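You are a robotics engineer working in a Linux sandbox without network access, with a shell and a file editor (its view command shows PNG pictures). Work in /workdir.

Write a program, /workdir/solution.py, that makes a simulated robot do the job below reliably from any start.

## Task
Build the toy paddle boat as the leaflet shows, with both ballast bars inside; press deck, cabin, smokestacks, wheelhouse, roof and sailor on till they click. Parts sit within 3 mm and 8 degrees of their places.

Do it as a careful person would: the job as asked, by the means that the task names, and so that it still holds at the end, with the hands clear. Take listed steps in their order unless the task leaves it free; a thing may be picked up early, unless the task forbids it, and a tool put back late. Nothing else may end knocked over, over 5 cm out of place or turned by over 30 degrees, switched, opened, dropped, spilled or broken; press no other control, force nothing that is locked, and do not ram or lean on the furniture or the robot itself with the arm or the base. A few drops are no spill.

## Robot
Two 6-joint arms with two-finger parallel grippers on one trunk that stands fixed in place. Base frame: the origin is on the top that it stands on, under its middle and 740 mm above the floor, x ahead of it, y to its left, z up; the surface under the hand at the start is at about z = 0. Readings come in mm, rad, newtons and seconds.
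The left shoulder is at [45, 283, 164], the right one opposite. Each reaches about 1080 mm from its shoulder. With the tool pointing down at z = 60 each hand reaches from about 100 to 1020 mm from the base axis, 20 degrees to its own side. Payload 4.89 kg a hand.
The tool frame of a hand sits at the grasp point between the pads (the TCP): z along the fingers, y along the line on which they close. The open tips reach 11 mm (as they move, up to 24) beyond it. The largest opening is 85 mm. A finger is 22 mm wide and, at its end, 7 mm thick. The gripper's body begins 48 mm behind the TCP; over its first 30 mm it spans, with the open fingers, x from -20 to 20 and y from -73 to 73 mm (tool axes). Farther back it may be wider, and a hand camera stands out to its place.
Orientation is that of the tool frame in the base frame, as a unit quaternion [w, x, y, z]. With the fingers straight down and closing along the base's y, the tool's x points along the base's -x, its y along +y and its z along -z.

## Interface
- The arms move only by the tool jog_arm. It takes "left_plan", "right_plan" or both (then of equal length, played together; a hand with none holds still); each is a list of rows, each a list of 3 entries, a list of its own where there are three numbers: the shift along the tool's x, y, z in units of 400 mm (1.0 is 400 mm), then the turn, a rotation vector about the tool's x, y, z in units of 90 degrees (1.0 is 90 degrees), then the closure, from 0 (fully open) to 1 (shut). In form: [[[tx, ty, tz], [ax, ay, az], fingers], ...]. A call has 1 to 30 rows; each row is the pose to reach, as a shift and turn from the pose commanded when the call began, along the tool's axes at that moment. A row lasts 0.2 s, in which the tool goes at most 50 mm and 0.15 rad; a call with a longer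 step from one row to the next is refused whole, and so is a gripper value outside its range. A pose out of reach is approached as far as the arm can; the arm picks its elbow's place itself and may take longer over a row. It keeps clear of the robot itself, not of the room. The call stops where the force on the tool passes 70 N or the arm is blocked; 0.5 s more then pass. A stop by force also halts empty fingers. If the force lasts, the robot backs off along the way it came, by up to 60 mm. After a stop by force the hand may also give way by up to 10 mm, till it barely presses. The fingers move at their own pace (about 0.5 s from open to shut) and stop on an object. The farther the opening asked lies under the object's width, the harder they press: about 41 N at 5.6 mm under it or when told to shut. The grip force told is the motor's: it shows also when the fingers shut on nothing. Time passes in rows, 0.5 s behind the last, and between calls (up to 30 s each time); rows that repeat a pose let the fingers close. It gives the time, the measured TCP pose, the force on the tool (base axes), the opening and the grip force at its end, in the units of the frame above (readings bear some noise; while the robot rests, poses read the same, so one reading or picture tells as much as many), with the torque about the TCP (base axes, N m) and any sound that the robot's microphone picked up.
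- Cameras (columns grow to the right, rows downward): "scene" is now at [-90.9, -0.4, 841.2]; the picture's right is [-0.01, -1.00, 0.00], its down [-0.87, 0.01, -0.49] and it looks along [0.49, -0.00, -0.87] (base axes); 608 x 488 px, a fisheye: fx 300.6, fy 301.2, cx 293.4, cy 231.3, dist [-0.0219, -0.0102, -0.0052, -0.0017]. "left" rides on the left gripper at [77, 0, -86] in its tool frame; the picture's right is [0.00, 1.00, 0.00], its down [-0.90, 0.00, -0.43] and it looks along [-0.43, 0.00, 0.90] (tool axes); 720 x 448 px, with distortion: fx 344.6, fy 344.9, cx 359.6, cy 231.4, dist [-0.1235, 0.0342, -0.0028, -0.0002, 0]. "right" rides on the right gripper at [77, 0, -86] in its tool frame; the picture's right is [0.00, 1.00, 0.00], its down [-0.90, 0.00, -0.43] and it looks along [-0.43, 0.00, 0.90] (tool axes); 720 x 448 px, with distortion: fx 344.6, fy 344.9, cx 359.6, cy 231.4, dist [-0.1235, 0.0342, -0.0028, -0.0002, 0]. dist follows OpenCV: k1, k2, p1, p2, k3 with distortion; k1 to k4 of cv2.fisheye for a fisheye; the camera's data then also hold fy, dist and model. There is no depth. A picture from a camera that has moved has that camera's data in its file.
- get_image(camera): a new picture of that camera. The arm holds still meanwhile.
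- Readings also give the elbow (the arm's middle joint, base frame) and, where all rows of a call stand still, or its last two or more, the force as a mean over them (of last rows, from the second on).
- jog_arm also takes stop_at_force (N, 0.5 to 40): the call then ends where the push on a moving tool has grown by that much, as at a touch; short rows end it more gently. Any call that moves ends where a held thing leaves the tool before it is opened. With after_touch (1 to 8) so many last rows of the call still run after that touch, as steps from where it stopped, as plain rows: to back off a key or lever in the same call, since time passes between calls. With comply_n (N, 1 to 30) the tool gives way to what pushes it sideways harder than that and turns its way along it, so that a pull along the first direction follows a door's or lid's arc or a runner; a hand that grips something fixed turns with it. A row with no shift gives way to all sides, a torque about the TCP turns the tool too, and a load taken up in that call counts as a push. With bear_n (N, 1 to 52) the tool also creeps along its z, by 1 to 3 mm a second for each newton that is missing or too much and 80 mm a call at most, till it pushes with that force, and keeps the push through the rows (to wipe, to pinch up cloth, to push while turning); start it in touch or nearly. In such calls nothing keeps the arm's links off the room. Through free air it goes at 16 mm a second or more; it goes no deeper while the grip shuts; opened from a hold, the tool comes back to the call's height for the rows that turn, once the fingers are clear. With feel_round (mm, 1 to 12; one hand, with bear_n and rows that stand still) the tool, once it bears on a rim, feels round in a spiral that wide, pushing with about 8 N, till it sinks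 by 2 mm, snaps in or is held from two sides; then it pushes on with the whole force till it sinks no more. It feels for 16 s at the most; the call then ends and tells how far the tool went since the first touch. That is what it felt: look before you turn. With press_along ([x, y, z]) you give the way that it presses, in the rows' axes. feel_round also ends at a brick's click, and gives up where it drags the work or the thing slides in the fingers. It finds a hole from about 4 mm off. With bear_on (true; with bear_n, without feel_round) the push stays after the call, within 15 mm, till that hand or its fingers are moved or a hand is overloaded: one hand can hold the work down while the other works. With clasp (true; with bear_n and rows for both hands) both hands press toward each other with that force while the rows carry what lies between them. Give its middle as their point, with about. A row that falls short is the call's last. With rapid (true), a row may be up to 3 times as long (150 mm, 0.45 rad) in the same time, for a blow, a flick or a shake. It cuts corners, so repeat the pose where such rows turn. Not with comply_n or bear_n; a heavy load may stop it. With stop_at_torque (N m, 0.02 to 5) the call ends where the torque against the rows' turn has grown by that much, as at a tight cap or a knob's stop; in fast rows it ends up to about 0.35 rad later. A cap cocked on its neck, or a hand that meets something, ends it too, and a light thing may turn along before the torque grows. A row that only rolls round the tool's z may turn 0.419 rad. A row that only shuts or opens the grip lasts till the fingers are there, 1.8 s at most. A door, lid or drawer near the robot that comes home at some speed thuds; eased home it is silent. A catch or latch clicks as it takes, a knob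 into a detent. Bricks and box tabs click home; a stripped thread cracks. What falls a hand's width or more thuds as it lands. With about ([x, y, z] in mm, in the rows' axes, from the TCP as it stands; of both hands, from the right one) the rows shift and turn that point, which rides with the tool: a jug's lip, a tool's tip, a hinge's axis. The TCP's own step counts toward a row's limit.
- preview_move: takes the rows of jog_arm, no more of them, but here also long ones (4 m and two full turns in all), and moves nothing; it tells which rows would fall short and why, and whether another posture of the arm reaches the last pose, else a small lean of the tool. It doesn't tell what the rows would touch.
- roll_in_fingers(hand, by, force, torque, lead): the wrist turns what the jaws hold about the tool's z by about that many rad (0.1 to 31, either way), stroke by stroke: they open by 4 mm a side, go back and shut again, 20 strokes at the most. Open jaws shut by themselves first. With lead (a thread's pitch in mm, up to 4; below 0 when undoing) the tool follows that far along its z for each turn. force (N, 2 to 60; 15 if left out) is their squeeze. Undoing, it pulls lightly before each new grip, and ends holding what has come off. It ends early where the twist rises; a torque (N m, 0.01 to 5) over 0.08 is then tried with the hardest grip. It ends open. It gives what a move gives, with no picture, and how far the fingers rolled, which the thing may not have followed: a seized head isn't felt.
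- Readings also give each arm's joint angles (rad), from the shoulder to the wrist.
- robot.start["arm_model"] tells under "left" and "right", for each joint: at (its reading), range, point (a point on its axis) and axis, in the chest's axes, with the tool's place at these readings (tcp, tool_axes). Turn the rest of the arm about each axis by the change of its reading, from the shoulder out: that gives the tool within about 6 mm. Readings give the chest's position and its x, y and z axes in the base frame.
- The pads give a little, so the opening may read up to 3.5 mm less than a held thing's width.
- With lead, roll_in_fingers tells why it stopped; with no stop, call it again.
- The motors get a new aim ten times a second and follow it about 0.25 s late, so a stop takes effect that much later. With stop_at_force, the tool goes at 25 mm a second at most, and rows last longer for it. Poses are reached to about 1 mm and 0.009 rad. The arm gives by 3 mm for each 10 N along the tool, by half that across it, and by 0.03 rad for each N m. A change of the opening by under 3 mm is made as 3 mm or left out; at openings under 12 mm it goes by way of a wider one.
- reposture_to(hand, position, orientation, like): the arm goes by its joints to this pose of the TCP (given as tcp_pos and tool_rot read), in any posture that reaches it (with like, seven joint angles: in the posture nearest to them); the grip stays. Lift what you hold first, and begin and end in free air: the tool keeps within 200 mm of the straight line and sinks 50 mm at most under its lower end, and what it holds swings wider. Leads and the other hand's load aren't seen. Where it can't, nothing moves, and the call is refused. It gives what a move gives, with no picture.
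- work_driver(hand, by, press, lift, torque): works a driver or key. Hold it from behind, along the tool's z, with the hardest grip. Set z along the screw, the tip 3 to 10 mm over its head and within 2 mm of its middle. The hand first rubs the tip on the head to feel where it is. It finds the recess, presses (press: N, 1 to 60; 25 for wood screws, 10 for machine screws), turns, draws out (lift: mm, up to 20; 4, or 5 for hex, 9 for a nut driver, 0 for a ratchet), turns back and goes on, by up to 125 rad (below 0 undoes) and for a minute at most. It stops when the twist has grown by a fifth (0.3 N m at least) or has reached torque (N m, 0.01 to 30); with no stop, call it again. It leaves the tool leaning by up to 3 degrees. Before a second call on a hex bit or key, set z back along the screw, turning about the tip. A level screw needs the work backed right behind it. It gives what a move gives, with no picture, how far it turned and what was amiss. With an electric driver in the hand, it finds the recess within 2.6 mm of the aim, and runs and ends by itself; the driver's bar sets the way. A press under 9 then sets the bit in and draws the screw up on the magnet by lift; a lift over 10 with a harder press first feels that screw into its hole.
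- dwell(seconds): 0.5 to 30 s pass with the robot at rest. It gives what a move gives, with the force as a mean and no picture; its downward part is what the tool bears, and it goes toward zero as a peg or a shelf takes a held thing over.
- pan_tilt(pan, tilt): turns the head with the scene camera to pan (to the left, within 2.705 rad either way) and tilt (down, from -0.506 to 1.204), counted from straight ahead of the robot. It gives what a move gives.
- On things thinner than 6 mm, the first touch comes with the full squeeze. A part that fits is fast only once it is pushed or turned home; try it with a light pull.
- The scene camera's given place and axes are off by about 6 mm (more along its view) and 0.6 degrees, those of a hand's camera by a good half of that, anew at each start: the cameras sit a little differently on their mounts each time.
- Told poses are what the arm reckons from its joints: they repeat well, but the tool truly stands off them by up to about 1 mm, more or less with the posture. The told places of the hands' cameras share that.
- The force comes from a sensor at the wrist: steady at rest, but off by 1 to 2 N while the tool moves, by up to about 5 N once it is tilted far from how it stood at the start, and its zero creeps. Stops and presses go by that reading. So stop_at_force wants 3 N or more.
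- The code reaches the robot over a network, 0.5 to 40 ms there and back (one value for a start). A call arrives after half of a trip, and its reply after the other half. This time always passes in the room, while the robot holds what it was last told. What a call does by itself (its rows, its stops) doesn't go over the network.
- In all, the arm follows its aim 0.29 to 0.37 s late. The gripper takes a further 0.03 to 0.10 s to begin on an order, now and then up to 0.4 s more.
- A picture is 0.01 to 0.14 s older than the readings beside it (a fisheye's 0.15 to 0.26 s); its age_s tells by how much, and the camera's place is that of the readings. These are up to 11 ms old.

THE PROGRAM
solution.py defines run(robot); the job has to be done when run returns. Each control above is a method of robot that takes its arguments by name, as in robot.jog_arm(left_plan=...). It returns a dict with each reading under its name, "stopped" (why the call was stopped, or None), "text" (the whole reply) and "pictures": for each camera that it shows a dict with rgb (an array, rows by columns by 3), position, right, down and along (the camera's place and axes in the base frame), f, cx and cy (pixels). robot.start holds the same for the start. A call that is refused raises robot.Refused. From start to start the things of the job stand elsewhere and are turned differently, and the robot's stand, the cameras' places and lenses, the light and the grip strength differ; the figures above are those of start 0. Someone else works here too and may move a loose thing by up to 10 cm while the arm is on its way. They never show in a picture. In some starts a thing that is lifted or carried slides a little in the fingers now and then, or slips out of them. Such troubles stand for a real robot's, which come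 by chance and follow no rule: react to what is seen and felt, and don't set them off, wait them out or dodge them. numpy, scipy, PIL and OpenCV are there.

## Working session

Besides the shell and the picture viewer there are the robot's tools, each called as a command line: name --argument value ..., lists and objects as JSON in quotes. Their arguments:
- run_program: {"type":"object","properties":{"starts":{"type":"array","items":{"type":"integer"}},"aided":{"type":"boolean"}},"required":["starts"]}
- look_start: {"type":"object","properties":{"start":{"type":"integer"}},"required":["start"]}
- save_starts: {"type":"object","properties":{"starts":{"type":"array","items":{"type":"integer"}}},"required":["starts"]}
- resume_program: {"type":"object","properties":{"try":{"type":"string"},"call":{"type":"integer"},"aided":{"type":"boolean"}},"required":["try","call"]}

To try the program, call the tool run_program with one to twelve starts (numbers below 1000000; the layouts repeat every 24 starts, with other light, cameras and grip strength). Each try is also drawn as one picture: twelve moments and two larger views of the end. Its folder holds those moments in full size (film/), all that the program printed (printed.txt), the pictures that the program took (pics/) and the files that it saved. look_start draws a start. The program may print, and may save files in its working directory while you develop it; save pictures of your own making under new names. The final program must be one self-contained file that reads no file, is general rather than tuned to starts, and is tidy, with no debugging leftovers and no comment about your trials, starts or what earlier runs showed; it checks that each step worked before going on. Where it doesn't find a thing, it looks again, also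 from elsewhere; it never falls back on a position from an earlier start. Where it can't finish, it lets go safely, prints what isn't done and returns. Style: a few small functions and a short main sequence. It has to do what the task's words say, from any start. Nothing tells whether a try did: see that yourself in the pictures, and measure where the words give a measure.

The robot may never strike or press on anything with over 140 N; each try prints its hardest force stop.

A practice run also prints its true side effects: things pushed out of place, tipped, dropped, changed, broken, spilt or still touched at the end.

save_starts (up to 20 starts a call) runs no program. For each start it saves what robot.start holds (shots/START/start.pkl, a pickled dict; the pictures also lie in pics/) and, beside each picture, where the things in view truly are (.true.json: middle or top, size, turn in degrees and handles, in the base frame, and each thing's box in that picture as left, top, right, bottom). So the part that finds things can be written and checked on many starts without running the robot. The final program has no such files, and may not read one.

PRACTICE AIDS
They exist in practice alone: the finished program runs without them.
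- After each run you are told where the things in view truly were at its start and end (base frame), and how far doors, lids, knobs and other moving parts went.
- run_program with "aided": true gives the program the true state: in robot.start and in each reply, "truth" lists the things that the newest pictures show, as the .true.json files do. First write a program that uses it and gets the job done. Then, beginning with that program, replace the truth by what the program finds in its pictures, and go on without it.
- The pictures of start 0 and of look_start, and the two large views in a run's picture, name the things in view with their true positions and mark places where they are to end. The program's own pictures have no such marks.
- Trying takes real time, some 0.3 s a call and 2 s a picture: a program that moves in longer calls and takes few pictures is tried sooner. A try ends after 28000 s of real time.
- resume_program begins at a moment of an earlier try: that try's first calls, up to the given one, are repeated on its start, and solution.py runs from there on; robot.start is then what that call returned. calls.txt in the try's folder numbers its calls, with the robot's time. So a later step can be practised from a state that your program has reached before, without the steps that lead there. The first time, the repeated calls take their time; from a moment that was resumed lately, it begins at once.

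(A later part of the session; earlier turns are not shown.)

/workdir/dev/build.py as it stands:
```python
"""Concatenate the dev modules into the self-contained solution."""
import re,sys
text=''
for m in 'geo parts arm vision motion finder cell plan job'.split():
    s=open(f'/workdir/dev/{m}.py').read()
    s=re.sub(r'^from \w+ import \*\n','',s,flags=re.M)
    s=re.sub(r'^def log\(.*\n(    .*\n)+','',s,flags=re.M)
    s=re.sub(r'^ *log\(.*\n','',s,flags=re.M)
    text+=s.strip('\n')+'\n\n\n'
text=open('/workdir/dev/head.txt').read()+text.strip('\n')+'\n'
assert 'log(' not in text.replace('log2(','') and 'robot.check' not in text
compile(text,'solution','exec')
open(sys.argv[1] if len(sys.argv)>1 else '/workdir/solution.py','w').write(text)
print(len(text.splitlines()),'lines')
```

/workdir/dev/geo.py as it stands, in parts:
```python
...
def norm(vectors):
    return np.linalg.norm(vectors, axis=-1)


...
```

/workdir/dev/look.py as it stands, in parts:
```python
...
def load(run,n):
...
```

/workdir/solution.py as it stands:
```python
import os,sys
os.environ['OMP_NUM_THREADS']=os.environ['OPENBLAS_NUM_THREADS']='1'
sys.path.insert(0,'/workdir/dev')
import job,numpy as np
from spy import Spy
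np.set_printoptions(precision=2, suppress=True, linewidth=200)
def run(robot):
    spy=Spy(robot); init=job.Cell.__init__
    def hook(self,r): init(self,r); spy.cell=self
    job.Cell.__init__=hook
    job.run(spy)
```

run_program --starts '[72,73,75,76,78,80,81,83,85,87,89,94]' --aided true

```text
start 72: the program ran to its end; ended at 1167 s after 524 calls; force stops 0; side effects: none; picture: runs/032_start72/film.png
truly, at the start (base frame, mm): steel ballast bar middle [642.0, -125.0, 16.0], turned -140.0 degrees; steel ballast bar middle [648.0, -190.0, 16.0], turned 100.0 degrees; paddle wheel middle [660.0, -380.0, 28.0], turned 90.0 degrees; toy life ring middle [584.0, -280.0, 14.0], turned -169.0 degrees; boat mast middle [685.0, -65.0, 42.0], turned 90.0 degrees; boat deck middle [515.0, -329.0, 22.0], turned 90.0 degrees; boat cabin middle [753.0, 166.0, 25.0], turned -147.0 degrees; boat smokestack middle [732.0, -139.0, 17.0], turned 54.0 degrees; boat smokestack middle [493.0, 179.0, 17.0], turned 46.0 degrees; boat wheelhouse middle [569.0, 69.0, 25.0], turned -178.0 degrees; wheelhouse roof middle [642.0, 189.0, 14.0], turned -168.0 degrees; toy sailor middle [640.0, -56.0, 17.0], turned -103.0 degrees; paddle boat hull middle [560.0, -89.0, 25.0], turned 90.0 degrees; paddle boat work board middle [600.0, -110.0, 13.0], turned 90.0 degrees; paddle boat leaflet middle [297.0, -71.0, 133.0], turned 82.0 degrees
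truly, at the end (base frame, mm): paddle wheel middle [561.0, -189.0, 33.0], turned 90.0 degrees; toy life ring middle [561.0, -38.0, 50.0], turned 165.0 degrees; boat mast middle [561.0, -8.0, 78.0], turned 91.0 degrees; boat deck middle [561.0, -67.0, 49.0], turned 90.0 degrees; boat cabin middle [561.0, -94.0, 63.0], turned 90.0 degrees; boat smokestack middle [549.0, -116.0, 93.0], turned 56.0 degrees; boat smokestack middle [572.0, -116.0, 93.0], turned 154.0 degrees; boat wheelhouse middle [561.0, -75.0, 89.0], turned -90.0 degrees; wheelhouse roof middle [561.0, -75.0, 103.0], turned 180.0 degrees; toy sailor middle [561.0, -145.0, 64.0], turned -79.0 degrees
Setback: the smokestack has been moved.

start 73: the program ran to its end; ended at 1080 s after 481 calls; force stops 0; side effects: none; picture: runs/032_start73/film.png
truly, at the start (base frame, mm): steel ballast bar middle [657.0, -278.0, 16.0], turned 17.0 degrees; steel ballast bar middle [644.0, -234.0, 16.0], turned 26.0 degrees; paddle wheel middle [660.0, -380.0, 28.0], turned 90.0 degrees; toy life ring middle [657.0, -151.0, 14.0], turned 104.0 degrees; boat mast middle [685.0, -65.0, 42.0], turned 90.0 degrees; boat deck middle [564.0, -411.0, 22.0], turned -91.0 degrees; boat cabin middle [514.0, 216.0, 27.0], turned -12.0 degrees; boat smokestack middle [745.0, 54.0, 15.0], turned 5.0 degrees; boat smokestack middle [579.0, 192.0, 17.0], turned -123.0 degrees; boat wheelhouse middle [643.0, 93.0, 25.0], turned 69.0 degrees; wheelhouse roof middle [724.0, 203.0, 14.0], turned -7.0 degrees; toy sailor middle [729.0, 90.0, 18.0], turned -163.0 degrees; paddle boat hull middle [560.0, -89.0, 25.0], turned 90.0 degrees; paddle boat work board middle [600.0, -110.0, 13.0], turned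 90.0 degrees; paddle boat leaflet middle [293.0, -22.0, 133.0], turned 81.0 degrees
truly, at the end (base frame, mm): paddle wheel middle [560.0, -189.0, 33.0], turned 90.0 degrees; toy life ring middle [561.0, -37.0, 50.0], turned 105.0 degrees; boat mast middle [561.0, -6.0, 78.0], turned 110.0 degrees; boat deck middle [561.0, -66.0, 49.0], turned 90.0 degrees; boat cabin middle [561.0, -93.0, 63.0], turned 90.0 degrees; boat smokestack middle [572.0, -115.0, 93.0], turned -33.0 degrees; boat smokestack middle [549.0, -115.0, 93.0], turned -60.0 degrees; boat wheelhouse middle [561.0, -74.0, 89.0], turned 1.0 degrees; wheelhouse roof middle [561.0, -74.0, 103.0], turned -90.0 degrees; toy sailor middle [561.0, -144.0, 64.0], turned -84.0 degrees

start 75: the program ran to its end; ended at 1145 s after 524 calls; force stops 0; side effects: none; picture: runs/032_start75/film.png
truly, at the start (base frame, mm): steel ballast bar middle [640.0, -262.0, 16.0], turned 168.0 degrees; steel ballast bar middle [627.0, -297.0, 16.0], turned 7.0 degrees; paddle wheel middle [660.0, -380.0, 28.0], turned 90.0 degrees; toy life ring middle [646.0, -149.0, 14.0], turned 36.0 degrees; boat mast middle [685.0, -65.0, 42.0], turned 90.0 degrees; boat deck middle [515.0, -329.0, 22.0], turned 90.0 degrees; boat cabin middle [575.0, 214.0, 27.0], turned -177.0 degrees; boat smokestack middle [709.0, -119.0, 17.0], turned 164.0 degrees; boat smokestack middle [688.0, 180.0, 17.0], turned -78.0 degrees; boat wheelhouse middle [664.0, 51.0, 25.0], turned -84.0 degrees; wheelhouse roof middle [747.0, 208.0, 12.0], turned 162.0 degrees; toy sailor middle [757.0, -51.0, 12.0], turned -61.0 degrees; paddle boat hull middle [560.0, -89.0, 25.0], turned 90.0 degrees; paddle boat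 work board middle [600.0, -110.0, 13.0], turned 90.0 degrees; paddle boat leaflet middle [325.0, -112.0, 133.0], turned 87.0 degrees
truly, at the end (base frame, mm): paddle wheel middle [561.0, -190.0, 33.0], turned 90.0 degrees; toy life ring middle [561.0, -38.0, 50.0], turned 63.0 degrees; boat mast middle [561.0, -8.0, 78.0], turned 96.0 degrees; boat deck middle [561.0, -67.0, 49.0], turned 90.0 degrees; boat cabin middle [561.0, -94.0, 63.0], turned 90.0 degrees; boat smokestack middle [572.0, -116.0, 93.0], turned -49.0 degrees; boat smokestack middle [549.0, -116.0, 93.0], turned -146.0 degrees; boat wheelhouse middle [561.0, -75.0, 89.0], turned 0.0 degrees; wheelhouse roof middle [561.0, -75.0, 103.0], turned 90.0 degrees; toy sailor middle [561.0, -145.0, 64.0], turned -57.0 degrees
Setback: the fingers did not get the smokestack.

start 76: the program ran to its end; ended at 1138 s after 538 calls; force stops 0; side effects: none; picture: runs/032_start76/film.png
truly, at the start (base frame, mm): steel ballast bar middle [345.0, -61.0, 16.0], turned 178.0 degrees; steel ballast bar middle [259.0, -150.0, 16.0], turned -26.0 degrees; paddle wheel middle [198.0, -241.0, 28.0], turned 45.0 degrees; toy life ring middle [303.0, -113.0, 14.0], turned -119.0 degrees; boat mast middle [438.0, -35.0, 42.0], turned 45.0 degrees; boat deck middle [132.0, -102.0, 22.0], turned 45.0 degrees; boat cabin middle [624.0, 168.0, 27.0], turned -100.0 degrees; boat smokestack middle [450.0, 5.0, 17.0], turned 100.0 degrees; boat smokestack middle [717.0, 97.0, 8.0], turned 1.0 degrees; boat wheelhouse middle [598.0, 24.0, 21.0], turned -120.0 degrees; wheelhouse roof middle [534.0, 292.0, 12.0], turned 164.0 degrees; toy sailor middle [499.0, -40.0, 17.0], turned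 144.0 degrees; paddle boat work board middle [346.0, -7.0, 13.0], turned 45.0 degrees; paddle boat leaflet middle [201.0, 275.0, 133.0], turned 54.0 degrees; paddle boat hull middle [333.0, 36.0, 25.0], turned 45.0 degrees
truly, at the end (base frame, mm): paddle wheel middle [263.0, -34.0, 33.0], turned 45.0 degrees; boat mast middle [392.0, 95.0, 78.0], turned 59.0 degrees; boat deck middle [350.0, 53.0, 49.0], turned 45.0 degrees; boat cabin middle [331.0, 34.0, 63.0], turned 45.0 degrees; boat smokestack middle [308.0, 26.0, 93.0], turned 116.0 degrees; boat smokestack middle [324.0, 10.0, 93.0], turned -22.0 degrees; boat wheelhouse middle [345.0, 47.0, 89.0], turned -45.0 degrees; wheelhouse roof middle [345.0, 47.0, 103.0], turned 135.0 degrees; toy sailor middle [295.0, -2.0, 64.0], turned -161.0 degrees
Setback: the ballast bar has been moved.

start 78: the program ran to its end; ended at 1133 s after 505 calls; force stops 0; side effects: none; picture: runs/032_start78/film.png
truly, at the start (base frame, mm): steel ballast bar middle [651.0, -105.0, 16.0], turned 167.0 degrees; steel ballast bar middle [640.0, -142.0, 16.0], turned 19.0 degrees; paddle wheel middle [660.0, -380.0, 28.0], turned 90.0 degrees; toy life ring middle [635.0, -277.0, 14.0], turned 42.0 degrees; boat mast middle [685.0, -65.0, 42.0], turned 90.0 degrees; boat deck middle [523.0, -374.0, 22.0], turned 87.0 degrees; boat cabin middle [505.0, 208.0, 27.0], turned -13.0 degrees; boat smokestack middle [639.0, -36.0, 17.0], turned 118.0 degrees; boat smokestack middle [632.0, 157.0, 17.0], turned -70.0 degrees; boat wheelhouse middle [733.0, -99.0, 25.0], turned 105.0 degrees; wheelhouse roof middle [766.0, 128.0, 5.0], turned 109.0 degrees; toy sailor middle [709.0, 32.0, 18.0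], turned 4.0 degrees; paddle boat hull middle [560.0, -89.0, 25.0], turned 90.0 degrees; paddle boat work board middle [600.0, -110.0, 13.0], turned 90.0 degrees; paddle boat leaflet middle [273.0, -97.0, 133.0], turned 104.0 degrees
truly, at the end (base frame, mm): paddle wheel middle [560.0, -190.0, 33.0], turned 90.0 degrees; toy life ring middle [561.0, -37.0, 50.0], turned 122.0 degrees; boat deck middle [561.0, -66.0, 49.0], turned 90.0 degrees; boat cabin middle [561.0, -93.0, 63.0], turned 90.0 degrees; boat smokestack middle [549.0, -115.0, 93.0], turned -146.0 degrees; boat smokestack middle [572.0, -115.0, 93.0], turned 75.0 degrees; boat wheelhouse middle [561.0, -74.0, 89.0], turned 180.0 degrees; wheelhouse roof middle [561.0, -74.0, 103.0], turned -1.0 degrees; toy sailor middle [561.0, -144.0, 64.0], turned -76.0 degrees

start 80: the program ran to its end; ended at 1056 s after 494 calls; force stops 0; side effects: none; picture: runs/032_start80/film.png
truly, at the start (base frame, mm): steel ballast bar middle [266.0, -109.0, 16.0], turned -37.0 degrees; steel ballast bar middle [322.0, -103.0, 16.0], turned 178.0 degrees; paddle wheel middle [198.0, -241.0, 28.0], turned 45.0 degrees; toy life ring middle [211.0, -134.0, 14.0], turned -74.0 degrees; boat mast middle [438.0, -35.0, 42.0], turned 45.0 degrees; boat deck middle [48.0, -150.0, 22.0], turned -132.0 degrees; boat cabin middle [478.0, 281.0, 27.0], turned 128.0 degrees; boat smokestack middle [507.0, 6.0, 17.0], turned 127.0 degrees; boat smokestack middle [614.0, 17.0, 8.0], turned 82.0 degrees; boat wheelhouse middle [484.0, 138.0, 25.0], turned 45.0 degrees; wheelhouse roof middle [571.0, 139.0, 14.0], turned -19.0 degrees; toy sailor middle [477.0, 62.0, 17.0], turned 161.0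 degrees; paddle boat leaflet middle [199.0, 246.0, 133.0], turned 47.0 degrees; paddle boat work board middle [346.0, -7.0, 13.0], turned 45.0 degrees; paddle boat hull middle [333.0, 36.0, 25.0], turned 45.0 degrees
truly, at the end (base frame, mm): steel ballast bar middle [314.0, 17.0, 20.0], turned -135.0 degrees; steel ballast bar middle [356.0, 60.0, 20.0], turned -135.0 degrees; paddle wheel middle [263.0, -34.0, 33.0], turned 45.0 degrees; toy life ring middle [370.0, 73.0, 50.0], turned -92.0 degrees; boat mast middle [392.0, 95.0, 78.0], turned 53.0 degrees; boat deck middle [350.0, 54.0, 49.0], turned 45.0 degrees; boat cabin middle [331.0, 34.0, 63.0], turned 45.0 degrees; boat smokestack middle [323.0, 11.0, 93.0], turned -34.0 degrees; boat smokestack middle [307.0, 27.0, 93.0], turned 166.0 degrees; boat wheelhouse middle [344.0, 48.0, 89.0], turned 135.0 degrees; wheelhouse roof middle [344.0, 48.0, 103.0], turned -45.0 degrees; toy sailor middle [295.0, -2.0, 64.0], turned -138.0 degrees
Setback: the wheelhouse has been moved.

start 81: the program ran to its end; ended at 1123 s after 502 calls; force stops 0; side effects: none; picture: runs/032_start81/film.png
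truly, at the start (base frame, mm): steel ballast bar middle [222.0, -78.0, 16.0], turned -105.0 degrees; steel ballast bar middle [350.0, 37.0, 16.0], turned -137.0 degrees; paddle wheel middle [198.0, -170.0, 28.0], turned 45.0 degrees; toy life ring middle [345.0, -64.0, 14.0], turned -97.0 degrees; boat mast middle [438.0, 35.0, 42.0], turned 45.0 degrees; boat deck middle [132.0, -31.0, 22.0], turned 45.0 degrees; boat cabin middle [582.0, 289.0, 27.0], turned -25.0 degrees; boat smokestack middle [410.0, 69.0, 17.0], turned -124.0 degrees; boat smokestack middle [619.0, 175.0, 17.0], turned 75.0 degrees; boat wheelhouse middle [479.0, 106.0, 25.0], turned -36.0 degrees; wheelhouse roof middle [682.0, 215.0, 12.0], turned -12.0 degrees; toy sailor middle [510.0, 35.0, 17.0], turned 171.0 degrees; paddle boat leaflet middle [157.0, 240.0, 133.0], turned 44.0 degrees; paddle boat hull middle [333.0, 107.0, 25.0], turned 45.0 degrees; paddle boat work board middle [346.0, 64.0, 13.0], turned 45.0 degrees
truly, at the end (base frame, mm): steel ballast bar middle [315.0, 88.0, 20.0], turned -135.0 degrees; steel ballast bar middle [357.0, 131.0, 20.0], turned -135.0 degrees; paddle wheel middle [264.0, 38.0, 33.0], turned 45.0 degrees; toy life ring middle [371.0, 145.0, 50.0], turned -116.0 degrees; boat mast middle [393.0, 166.0, 78.0], turned 64.0 degrees; boat deck middle [351.0, 125.0, 49.0], turned 45.0 degrees; boat cabin middle [332.0, 105.0, 63.0], turned 45.0 degrees; boat smokestack middle [308.0, 98.0, 93.0], turned 94.0 degrees; boat smokestack middle [324.0, 82.0, 93.0], turned -102.0 degrees; boat wheelhouse middle [345.0, 119.0, 89.0], turned -45.0 degrees; wheelhouse roof middle [345.0, 119.0, 103.0], turned -45.0 degrees; toy sailor middle [296.0,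 69.0, 64.0], turned -146.0 degrees

start 83: the program ran to its end; ended at 1067 s after 482 calls; force stops 0; side effects: none; picture: runs/032_start83/film.png
truly, at the start (base frame, mm): steel ballast bar middle [663.0, -183.0, 16.0], turned 81.0 degrees; steel ballast bar middle [633.0, -71.0, 16.0], turned 23.0 degrees; paddle wheel middle [660.0, -380.0, 28.0], turned 90.0 degrees; toy life ring middle [622.0, -265.0, 14.0], turned -121.0 degrees; boat mast middle [685.0, -65.0, 42.0], turned 90.0 degrees; boat deck middle [515.0, -329.0, 22.0], turned 90.0 degrees; boat cabin middle [604.0, 194.0, 27.0], turned 19.0 degrees; boat smokestack middle [729.0, -123.0, 17.0], turned 149.0 degrees; boat smokestack middle [637.0, 136.0, 17.0], turned 80.0 degrees; boat wheelhouse middle [759.0, 93.0, 20.0], turned -83.0 degrees; wheelhouse roof middle [514.0, 204.0, 14.0], turned -164.0 degrees; toy sailor middle [699.0, -184.0, 18.0], turned -89.0 degrees; paddle boat leaflet middle [299.0, -82.0, 133.0], turned 94.0 degrees; paddle boat hull middle [560.0, -89.0, 25.0], turned 90.0 degrees; paddle boat work board middle [600.0, -110.0, 13.0], turned 90.0 degrees
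truly, at the end (base frame, mm): paddle wheel middle [561.0, -189.0, 33.0], turned 89.0 degrees; toy life ring middle [561.0, -37.0, 50.0], turned -150.0 degrees; boat deck middle [561.0, -66.0, 49.0], turned 90.0 degrees; boat cabin middle [561.0, -93.0, 63.0], turned 90.0 degrees; boat smokestack middle [572.0, -115.0, 93.0], turned 34.0 degrees; boat smokestack middle [549.0, -115.0, 93.0], turned -132.0 degrees; boat wheelhouse middle [561.0, -74.0, 89.0], turned -180.0 degrees; wheelhouse roof middle [561.0, -74.0, 103.0], turned -180.0 degrees; toy sailor middle [561.0, -144.0, 64.0], turned -65.0 degrees

start 85: the program ran to its end; ended at 1168 s after 525 calls; force stops 0; side effects: none; picture: runs/032_start85/film.png
truly, at the start (base frame, mm): steel ballast bar middle [255.0, -169.0, 16.0], turned -150.0 degrees; steel ballast bar middle [397.0, 1.0, 16.0], turned 71.0 degrees; paddle wheel middle [198.0, -241.0, 28.0], turned 45.0 degrees; toy life ring middle [313.0, -139.0, 14.0], turned 60.0 degrees; boat mast middle [438.0, -35.0, 42.0], turned 45.0 degrees; boat deck middle [132.0, -102.0, 22.0], turned 45.0 degrees; boat cabin middle [508.0, 235.0, 27.0], turned 31.0 degrees; boat smokestack middle [444.0, 41.0, 17.0], turned -58.0 degrees; boat smokestack middle [475.0, 287.0, 17.0], turned 7.0 degrees; boat wheelhouse middle [566.0, 44.0, 25.0], turned -90.0 degrees; wheelhouse roof middle [588.0, 214.0, 14.0], turned -100.0 degrees; toy sailor middle [481.0, 81.0, 18.0], turned -93.0 degrees; paddle boat hull middle [333.0, 36.0, 25.0], turned 45.0 degrees; paddle boat work board middle [346.0, -7.0, 13.0], turned 45.0 degrees; paddle boat leaflet middle [206.0, 259.0, 133.0], turned 44.0 degrees
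truly, at the end (base frame, mm): paddle wheel middle [266.0, -32.0, 33.0], turned 45.0 degrees; boat mast middle [395.0, 96.0, 78.0], turned 49.0 degrees; boat deck middle [353.0, 55.0, 49.0], turned 45.0 degrees; boat cabin middle [334.0, 36.0, 63.0], turned 45.0 degrees; boat smokestack middle [326.0, 12.0, 93.0], turned 131.0 degrees; boat smokestack middle [310.0, 28.0, 93.0], turned 140.0 degrees; boat wheelhouse middle [347.0, 49.0, 89.0], turned 136.0 degrees; wheelhouse roof middle [347.0, 49.0, 103.0], turned -135.0 degrees; toy sailor middle [298.0, 0.0, 64.0], turned -140.0 degrees

start 87: the program ran to its end; ended at 1158 s after 532 calls; force stops 0; side effects: none; picture: runs/032_start87/film.png
truly, at the start (base frame, mm): steel ballast bar middle [579.0, -301.0, 16.0], turned -79.0 degrees; steel ballast bar middle [685.0, -210.0, 16.0], turned 90.0 degrees; paddle wheel middle [660.0, -380.0, 28.0], turned 90.0 degrees; toy life ring middle [595.0, -230.0, 14.0], turned 172.0 degrees; boat mast middle [685.0, -65.0, 42.0], turned 90.0 degrees; boat deck middle [515.0, -329.0, 22.0], turned 90.0 degrees; boat cabin middle [511.0, 224.0, 27.0], turned -47.0 degrees; boat smokestack middle [560.0, 55.0, 17.0], turned -148.0 degrees; boat smokestack middle [642.0, 213.0, 17.0], turned 130.0 degrees; boat wheelhouse middle [691.0, 16.0, 25.0], turned 68.0 degrees; wheelhouse roof middle [711.0, 155.0, 14.0], turned -49.0 degrees; toy sailor middle [736.0, -50.0, 18.0], turned -39.0 degrees; paddle boat work board middle [600.0, -110.0, 13.0], turned 90.0 degrees; paddle boat hull middle [560.0, -89.0, 25.0], turned 90.0 degrees; paddle boat leaflet middle [287.0, -138.0, 133.0], turned 84.0 degrees
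truly, at the end (base frame, mm): paddle wheel middle [559.0, -191.0, 33.0], turned 90.0 degrees; toy life ring middle [561.0, -38.0, 50.0], turned 147.0 degrees; boat mast middle [561.0, -9.0, 78.0], turned 79.0 degrees; boat deck middle [561.0, -68.0, 49.0], turned 90.0 degrees; boat cabin middle [561.0, -95.0, 63.0], turned 89.0 degrees; boat smokestack middle [572.0, -117.0, 93.0], turned 26.0 degrees; boat smokestack middle [549.0, -117.0, 93.0], turned 1.0 degrees; boat wheelhouse middle [561.0, -76.0, 89.0], turned 0.0 degrees; wheelhouse roof middle [561.0, -76.0, 103.0], turned -90.0 degrees; toy sailor middle [560.0, -146.0, 64.0], turned -94.0 degrees

start 89: the program ran to its end; ended at 1167 s after 510 calls; force stops 0; side effects: none; picture: runs/032_start89/film.png
truly, at the start (base frame, mm): steel ballast bar middle [657.0, -293.0, 16.0], turned -35.0 degrees; steel ballast bar middle [638.0, -86.0, 16.0], turned -13.0 degrees; paddle wheel middle [660.0, -380.0, 28.0], turned 90.0 degrees; toy life ring middle [635.0, -199.0, 14.0], turned -10.0 degrees; boat mast middle [685.0, -65.0, 42.0], turned 90.0 degrees; boat deck middle [515.0, -329.0, 22.0], turned 90.0 degrees; boat cabin middle [616.0, 233.0, 26.0], turned -164.0 degrees; boat smokestack middle [659.0, 50.0, 17.0], turned -91.0 degrees; boat smokestack middle [574.0, 140.0, 17.0], turned -178.0 degrees; boat wheelhouse middle [595.0, 90.0, 25.0], turned 90.0 degrees; wheelhouse roof middle [533.0, 248.0, 10.0], turned -66.0 degrees; toy sailor middle [708.0, -128.0, 17.0], turned -151.0 degrees; paddle boat hull middle [560.0, -89.0, 25.0], turned 90.0 degrees; paddle boat work board middle [600.0, -110.0, 13.0], turned 90.0 degrees; paddle boat leaflet middle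 [283.0, -90.0, 133.0], turned 85.0 degrees
truly, at the end (base frame, mm): paddle wheel middle [560.0, -189.0, 33.0], turned 90.0 degrees; toy life ring middle [561.0, -37.0, 50.0], turned -4.0 degrees; boat mast middle [561.0, -7.0, 78.0], turned 87.0 degrees; boat deck middle [561.0, -66.0, 49.0], turned 90.0 degrees; boat cabin middle [561.0, -93.0, 63.0], turned 90.0 degrees; boat smokestack middle [572.0, -115.0, 93.0], turned 57.0 degrees; boat smokestack middle [549.0, -115.0, 93.0], turned 101.0 degrees; boat wheelhouse middle [561.0, -74.0, 89.0], turned 90.0 degrees; wheelhouse roof middle [561.0, -74.0, 103.0], turned -90.0 degrees; toy sailor middle [561.0, -144.0, 64.0], turned -154.0 degrees

start 94: the program ran to its end; ended at 1111 s after 518 calls; force stops 0; side effects: none; picture: runs/032_start94/film.png
truly, at the start (base frame, mm): steel ballast bar middle [381.0, -18.0, 16.0], turned 162.0 degrees; steel ballast bar middle [400.0, -78.0, 16.0], turned -151.0 degrees; paddle wheel middle [523.0, -156.0, 28.0], turned 135.0 degrees; toy life ring middle [340.0, 46.0, 14.0], turned 87.0 degrees; boat mast middle [318.0, 85.0, 42.0], turned 135.0 degrees; boat deck middle [385.0, -222.0, 22.0], turned 135.0 degrees; boat cabin middle [21.0, 158.0, 27.0], turned -34.0 degrees; boat smokestack middle [278.0, 228.0, 12.0], turned 92.0 degrees; boat smokestack middle [85.0, 103.0, 17.0], turned 38.0 degrees; boat wheelhouse middle [358.0, 136.0, 22.0], turned 86.0 degrees; wheelhouse roof middle [139.0, 215.0, 14.0], turned -124.0 degrees; toy sailor middle [264.0, 65.0, 18.0], turned 100.0 degrees; paddle boat hull middle [246.0, -20.0, 25.0], turned 135.0 degrees; paddle boat work board middle [290.0, -7.0, 13.0], turned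 135.0 degrees; paddle boat leaflet middle [160.0, -244.0, 133.0], turned 134.0 degrees
truly, at the end (base frame, mm): paddle wheel middle [319.0, -93.0, 33.0], turned 135.0 degrees; toy life ring middle [211.0, 14.0, 50.0], turned -44.0 degrees; boat mast middle [191.0, 35.0, 78.0], turned 131.0 degrees; boat deck middle [232.0, -6.0, 49.0], turned 135.0 degrees; boat cabin middle [251.0, -26.0, 63.0], turned 135.0 degrees; boat smokestack middle [275.0, -33.0, 93.0], turned 69.0 degrees; boat smokestack middle [258.0, -49.0, 93.0], turned 119.0 degrees; boat wheelhouse middle [238.0, -12.0, 89.0], turned 45.0 degrees; wheelhouse roof middle [238.0, -12.0, 103.0], turned -135.0 degrees; toy sailor middle [287.0, -62.0, 64.0], turned -55.0 degrees
Setback: the fingers did not get the ballast bar.
```

```bash
cd /workdir; dev/sum 32 | cut -c1-330; python - <<'EOF'
import glob,pickle,numpy as np
for d in sorted(glob.glob('/workdir/runs/032_start*')):
    T={}
    for f in sorted(glob.glob(d+'/v_*.pkl'))[-6:]:
        for t in pickle.load(open(f,'rb'))['truth'] or []: T[t['name']]=np.array(t['centre'])
    deck=T['boat deck']
    print(d[-2:], *[(n[-4:], round(float(np.linalg.norm((T[n]-deck)[:2])),1), T[n][2]) for n in ('boat mast','toy life ring','paddle wheel') if n in T])
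EOF
```

```text
72: 0.0 0.2 0.2 1.5 1.5 1.6 <smokestack has been moved> 0.8 1.2 1.7 -0.2 0.2 0.1 -0.2 

73: 0.3 -0.2 -0.2 1.6 1.3 5.9 FELT:False 3.7 1.6 1.3 -0.0 -0.1 12.9 FELT:True 

75: 0.2 0.2 0.9 1.3 1.9 <fingers did not get the smokestack> 1.6 2.4 1.1 1.5 -0.0 -0.0 0.1 -0.2 

76: 0.2 <ballast bar has been moved> 0.1 -0.4 1.4 1.5 0.7 0.8 0.0 1.9 0.9 1.6 0.0 -0.1 -0.1 

78: -0.3 0.2 0.6 1.7 1.6 4.4 2.7 1.2 1.2 0.1 0.5 -0.1 0.0 

80: 0.1 0.0 0.3 1.7 1.7 4. 6.1 FELT:False <wheelhouse has been moved> 1.5 1.9 -0.1 0.2 0.0 

81: 0.0 -0.2 -0.4 1.5 1.6 1.0 0.3 2.2 1.3 1.4 0.0 0.1 -0.2 

83: 0.0 0.3 0.0 1.1 1.2 0.9 1.6 0.7 1.2 -0.0 0.0 0.1 

85: -0.0 1.0 -0.5 1.4 1.6 0.1 0.9 0.4 1.7 6.6 FELT:False 1.4 -0.0 -0.5 -0.5 

87: -0.0 -0.5 0.4 1.9 1.3 7.1 FELT:True 0.2 1.4 0.8 1.1 -0.5 0.0 -0.0 -0.2 

89: 0.4 -0.1 -0.0 1.4 1.7 1.2 1.4 1.1 1.2 -0.4 0.0 0.1 -0.0 

94: <fingers did not get the ballast bar> 0.1 -0.6 0.6 1.9 1.7 0.2 1.4 0.9 1.4 1.5 -0.1 -0.3 0. 

72 ('mast', 59.0, np.float64(78.0)) ('ring', 29.0, np.float64(50.0)) ('heel', 122.0, np.float64(33.0))
73 ('mast', 60.0, np.float64(78.0)) ('ring', 29.0, np.float64(50.0)) ('heel', 123.0, np.float64(33.0))
75 ('mast', 59.0, np.float64(78.0)) ('ring', 29.0, np.float64(50.0)) ('heel', 123.0, np.float64(33.0))
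76 ('mast', 59.4, np.float64(78.0)) ('ring', 29.0, np.float64(50.0)) ('heel', 123.0, np.float64(33.0))
78 ('mast', 59.0, np.float64(78.0)) ('ring', 29.0, np.float64(50.0)) ('heel', 124.0, np.float64(33.0))
80 ('mast', 58.7, np.float64(78.0)) ('ring', 27.6, np.float64(50.0)) ('heel', 123.7, np.float64(33.0))
81 ('mast', 58.7, np.float64(78.0)) ('ring', 28.3, np.float64(50.0)) ('heel', 123.0, np.float64(33.0))
83 ('mast', 59.0, np.float64(78.0)) ('ring', 29.0, np.float64(50.0)) ('heel', 123.0, np.float64(33.0))
85 ('mast', 58.7, np.float64(78.0)) ('ring', 28.3, np.float64(50.0)) ('heel', 123.0, np.float64(33.0))
87 ('mast', 59.0, np.float64(78.0)) ('ring', 30.0, np.float64(50.0)) ('heel', 123.0, np.float64(33.0))
89 ('mast', 59.0, np.float64(78.0)) ('ring', 29.0, np.float64(50.0)) ('heel', 123.0, np.float64(33.0))
94 ('mast', 58.0, np.float64(78.0)) ('ring', 29.0, np.float64(50.0)) ('heel', 123.0, np.float64(33.0))
```

```bash
cd /workdir && python dev/build.py && cp solution.py v/solution_033.py && python -m pyflakes solution.py 2>&1 | head; grep -n -E "log\(|print\(|open\(|pickle|truth" solution.py
```

```text
1741 lines
python3.13: No module named pyflakes
1681:            print(f"Setback: {setback}.")
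1741:            print(f"Not done: the {part.name} {'is not in its place' if part.seat is None else 'did not click'}.")
```

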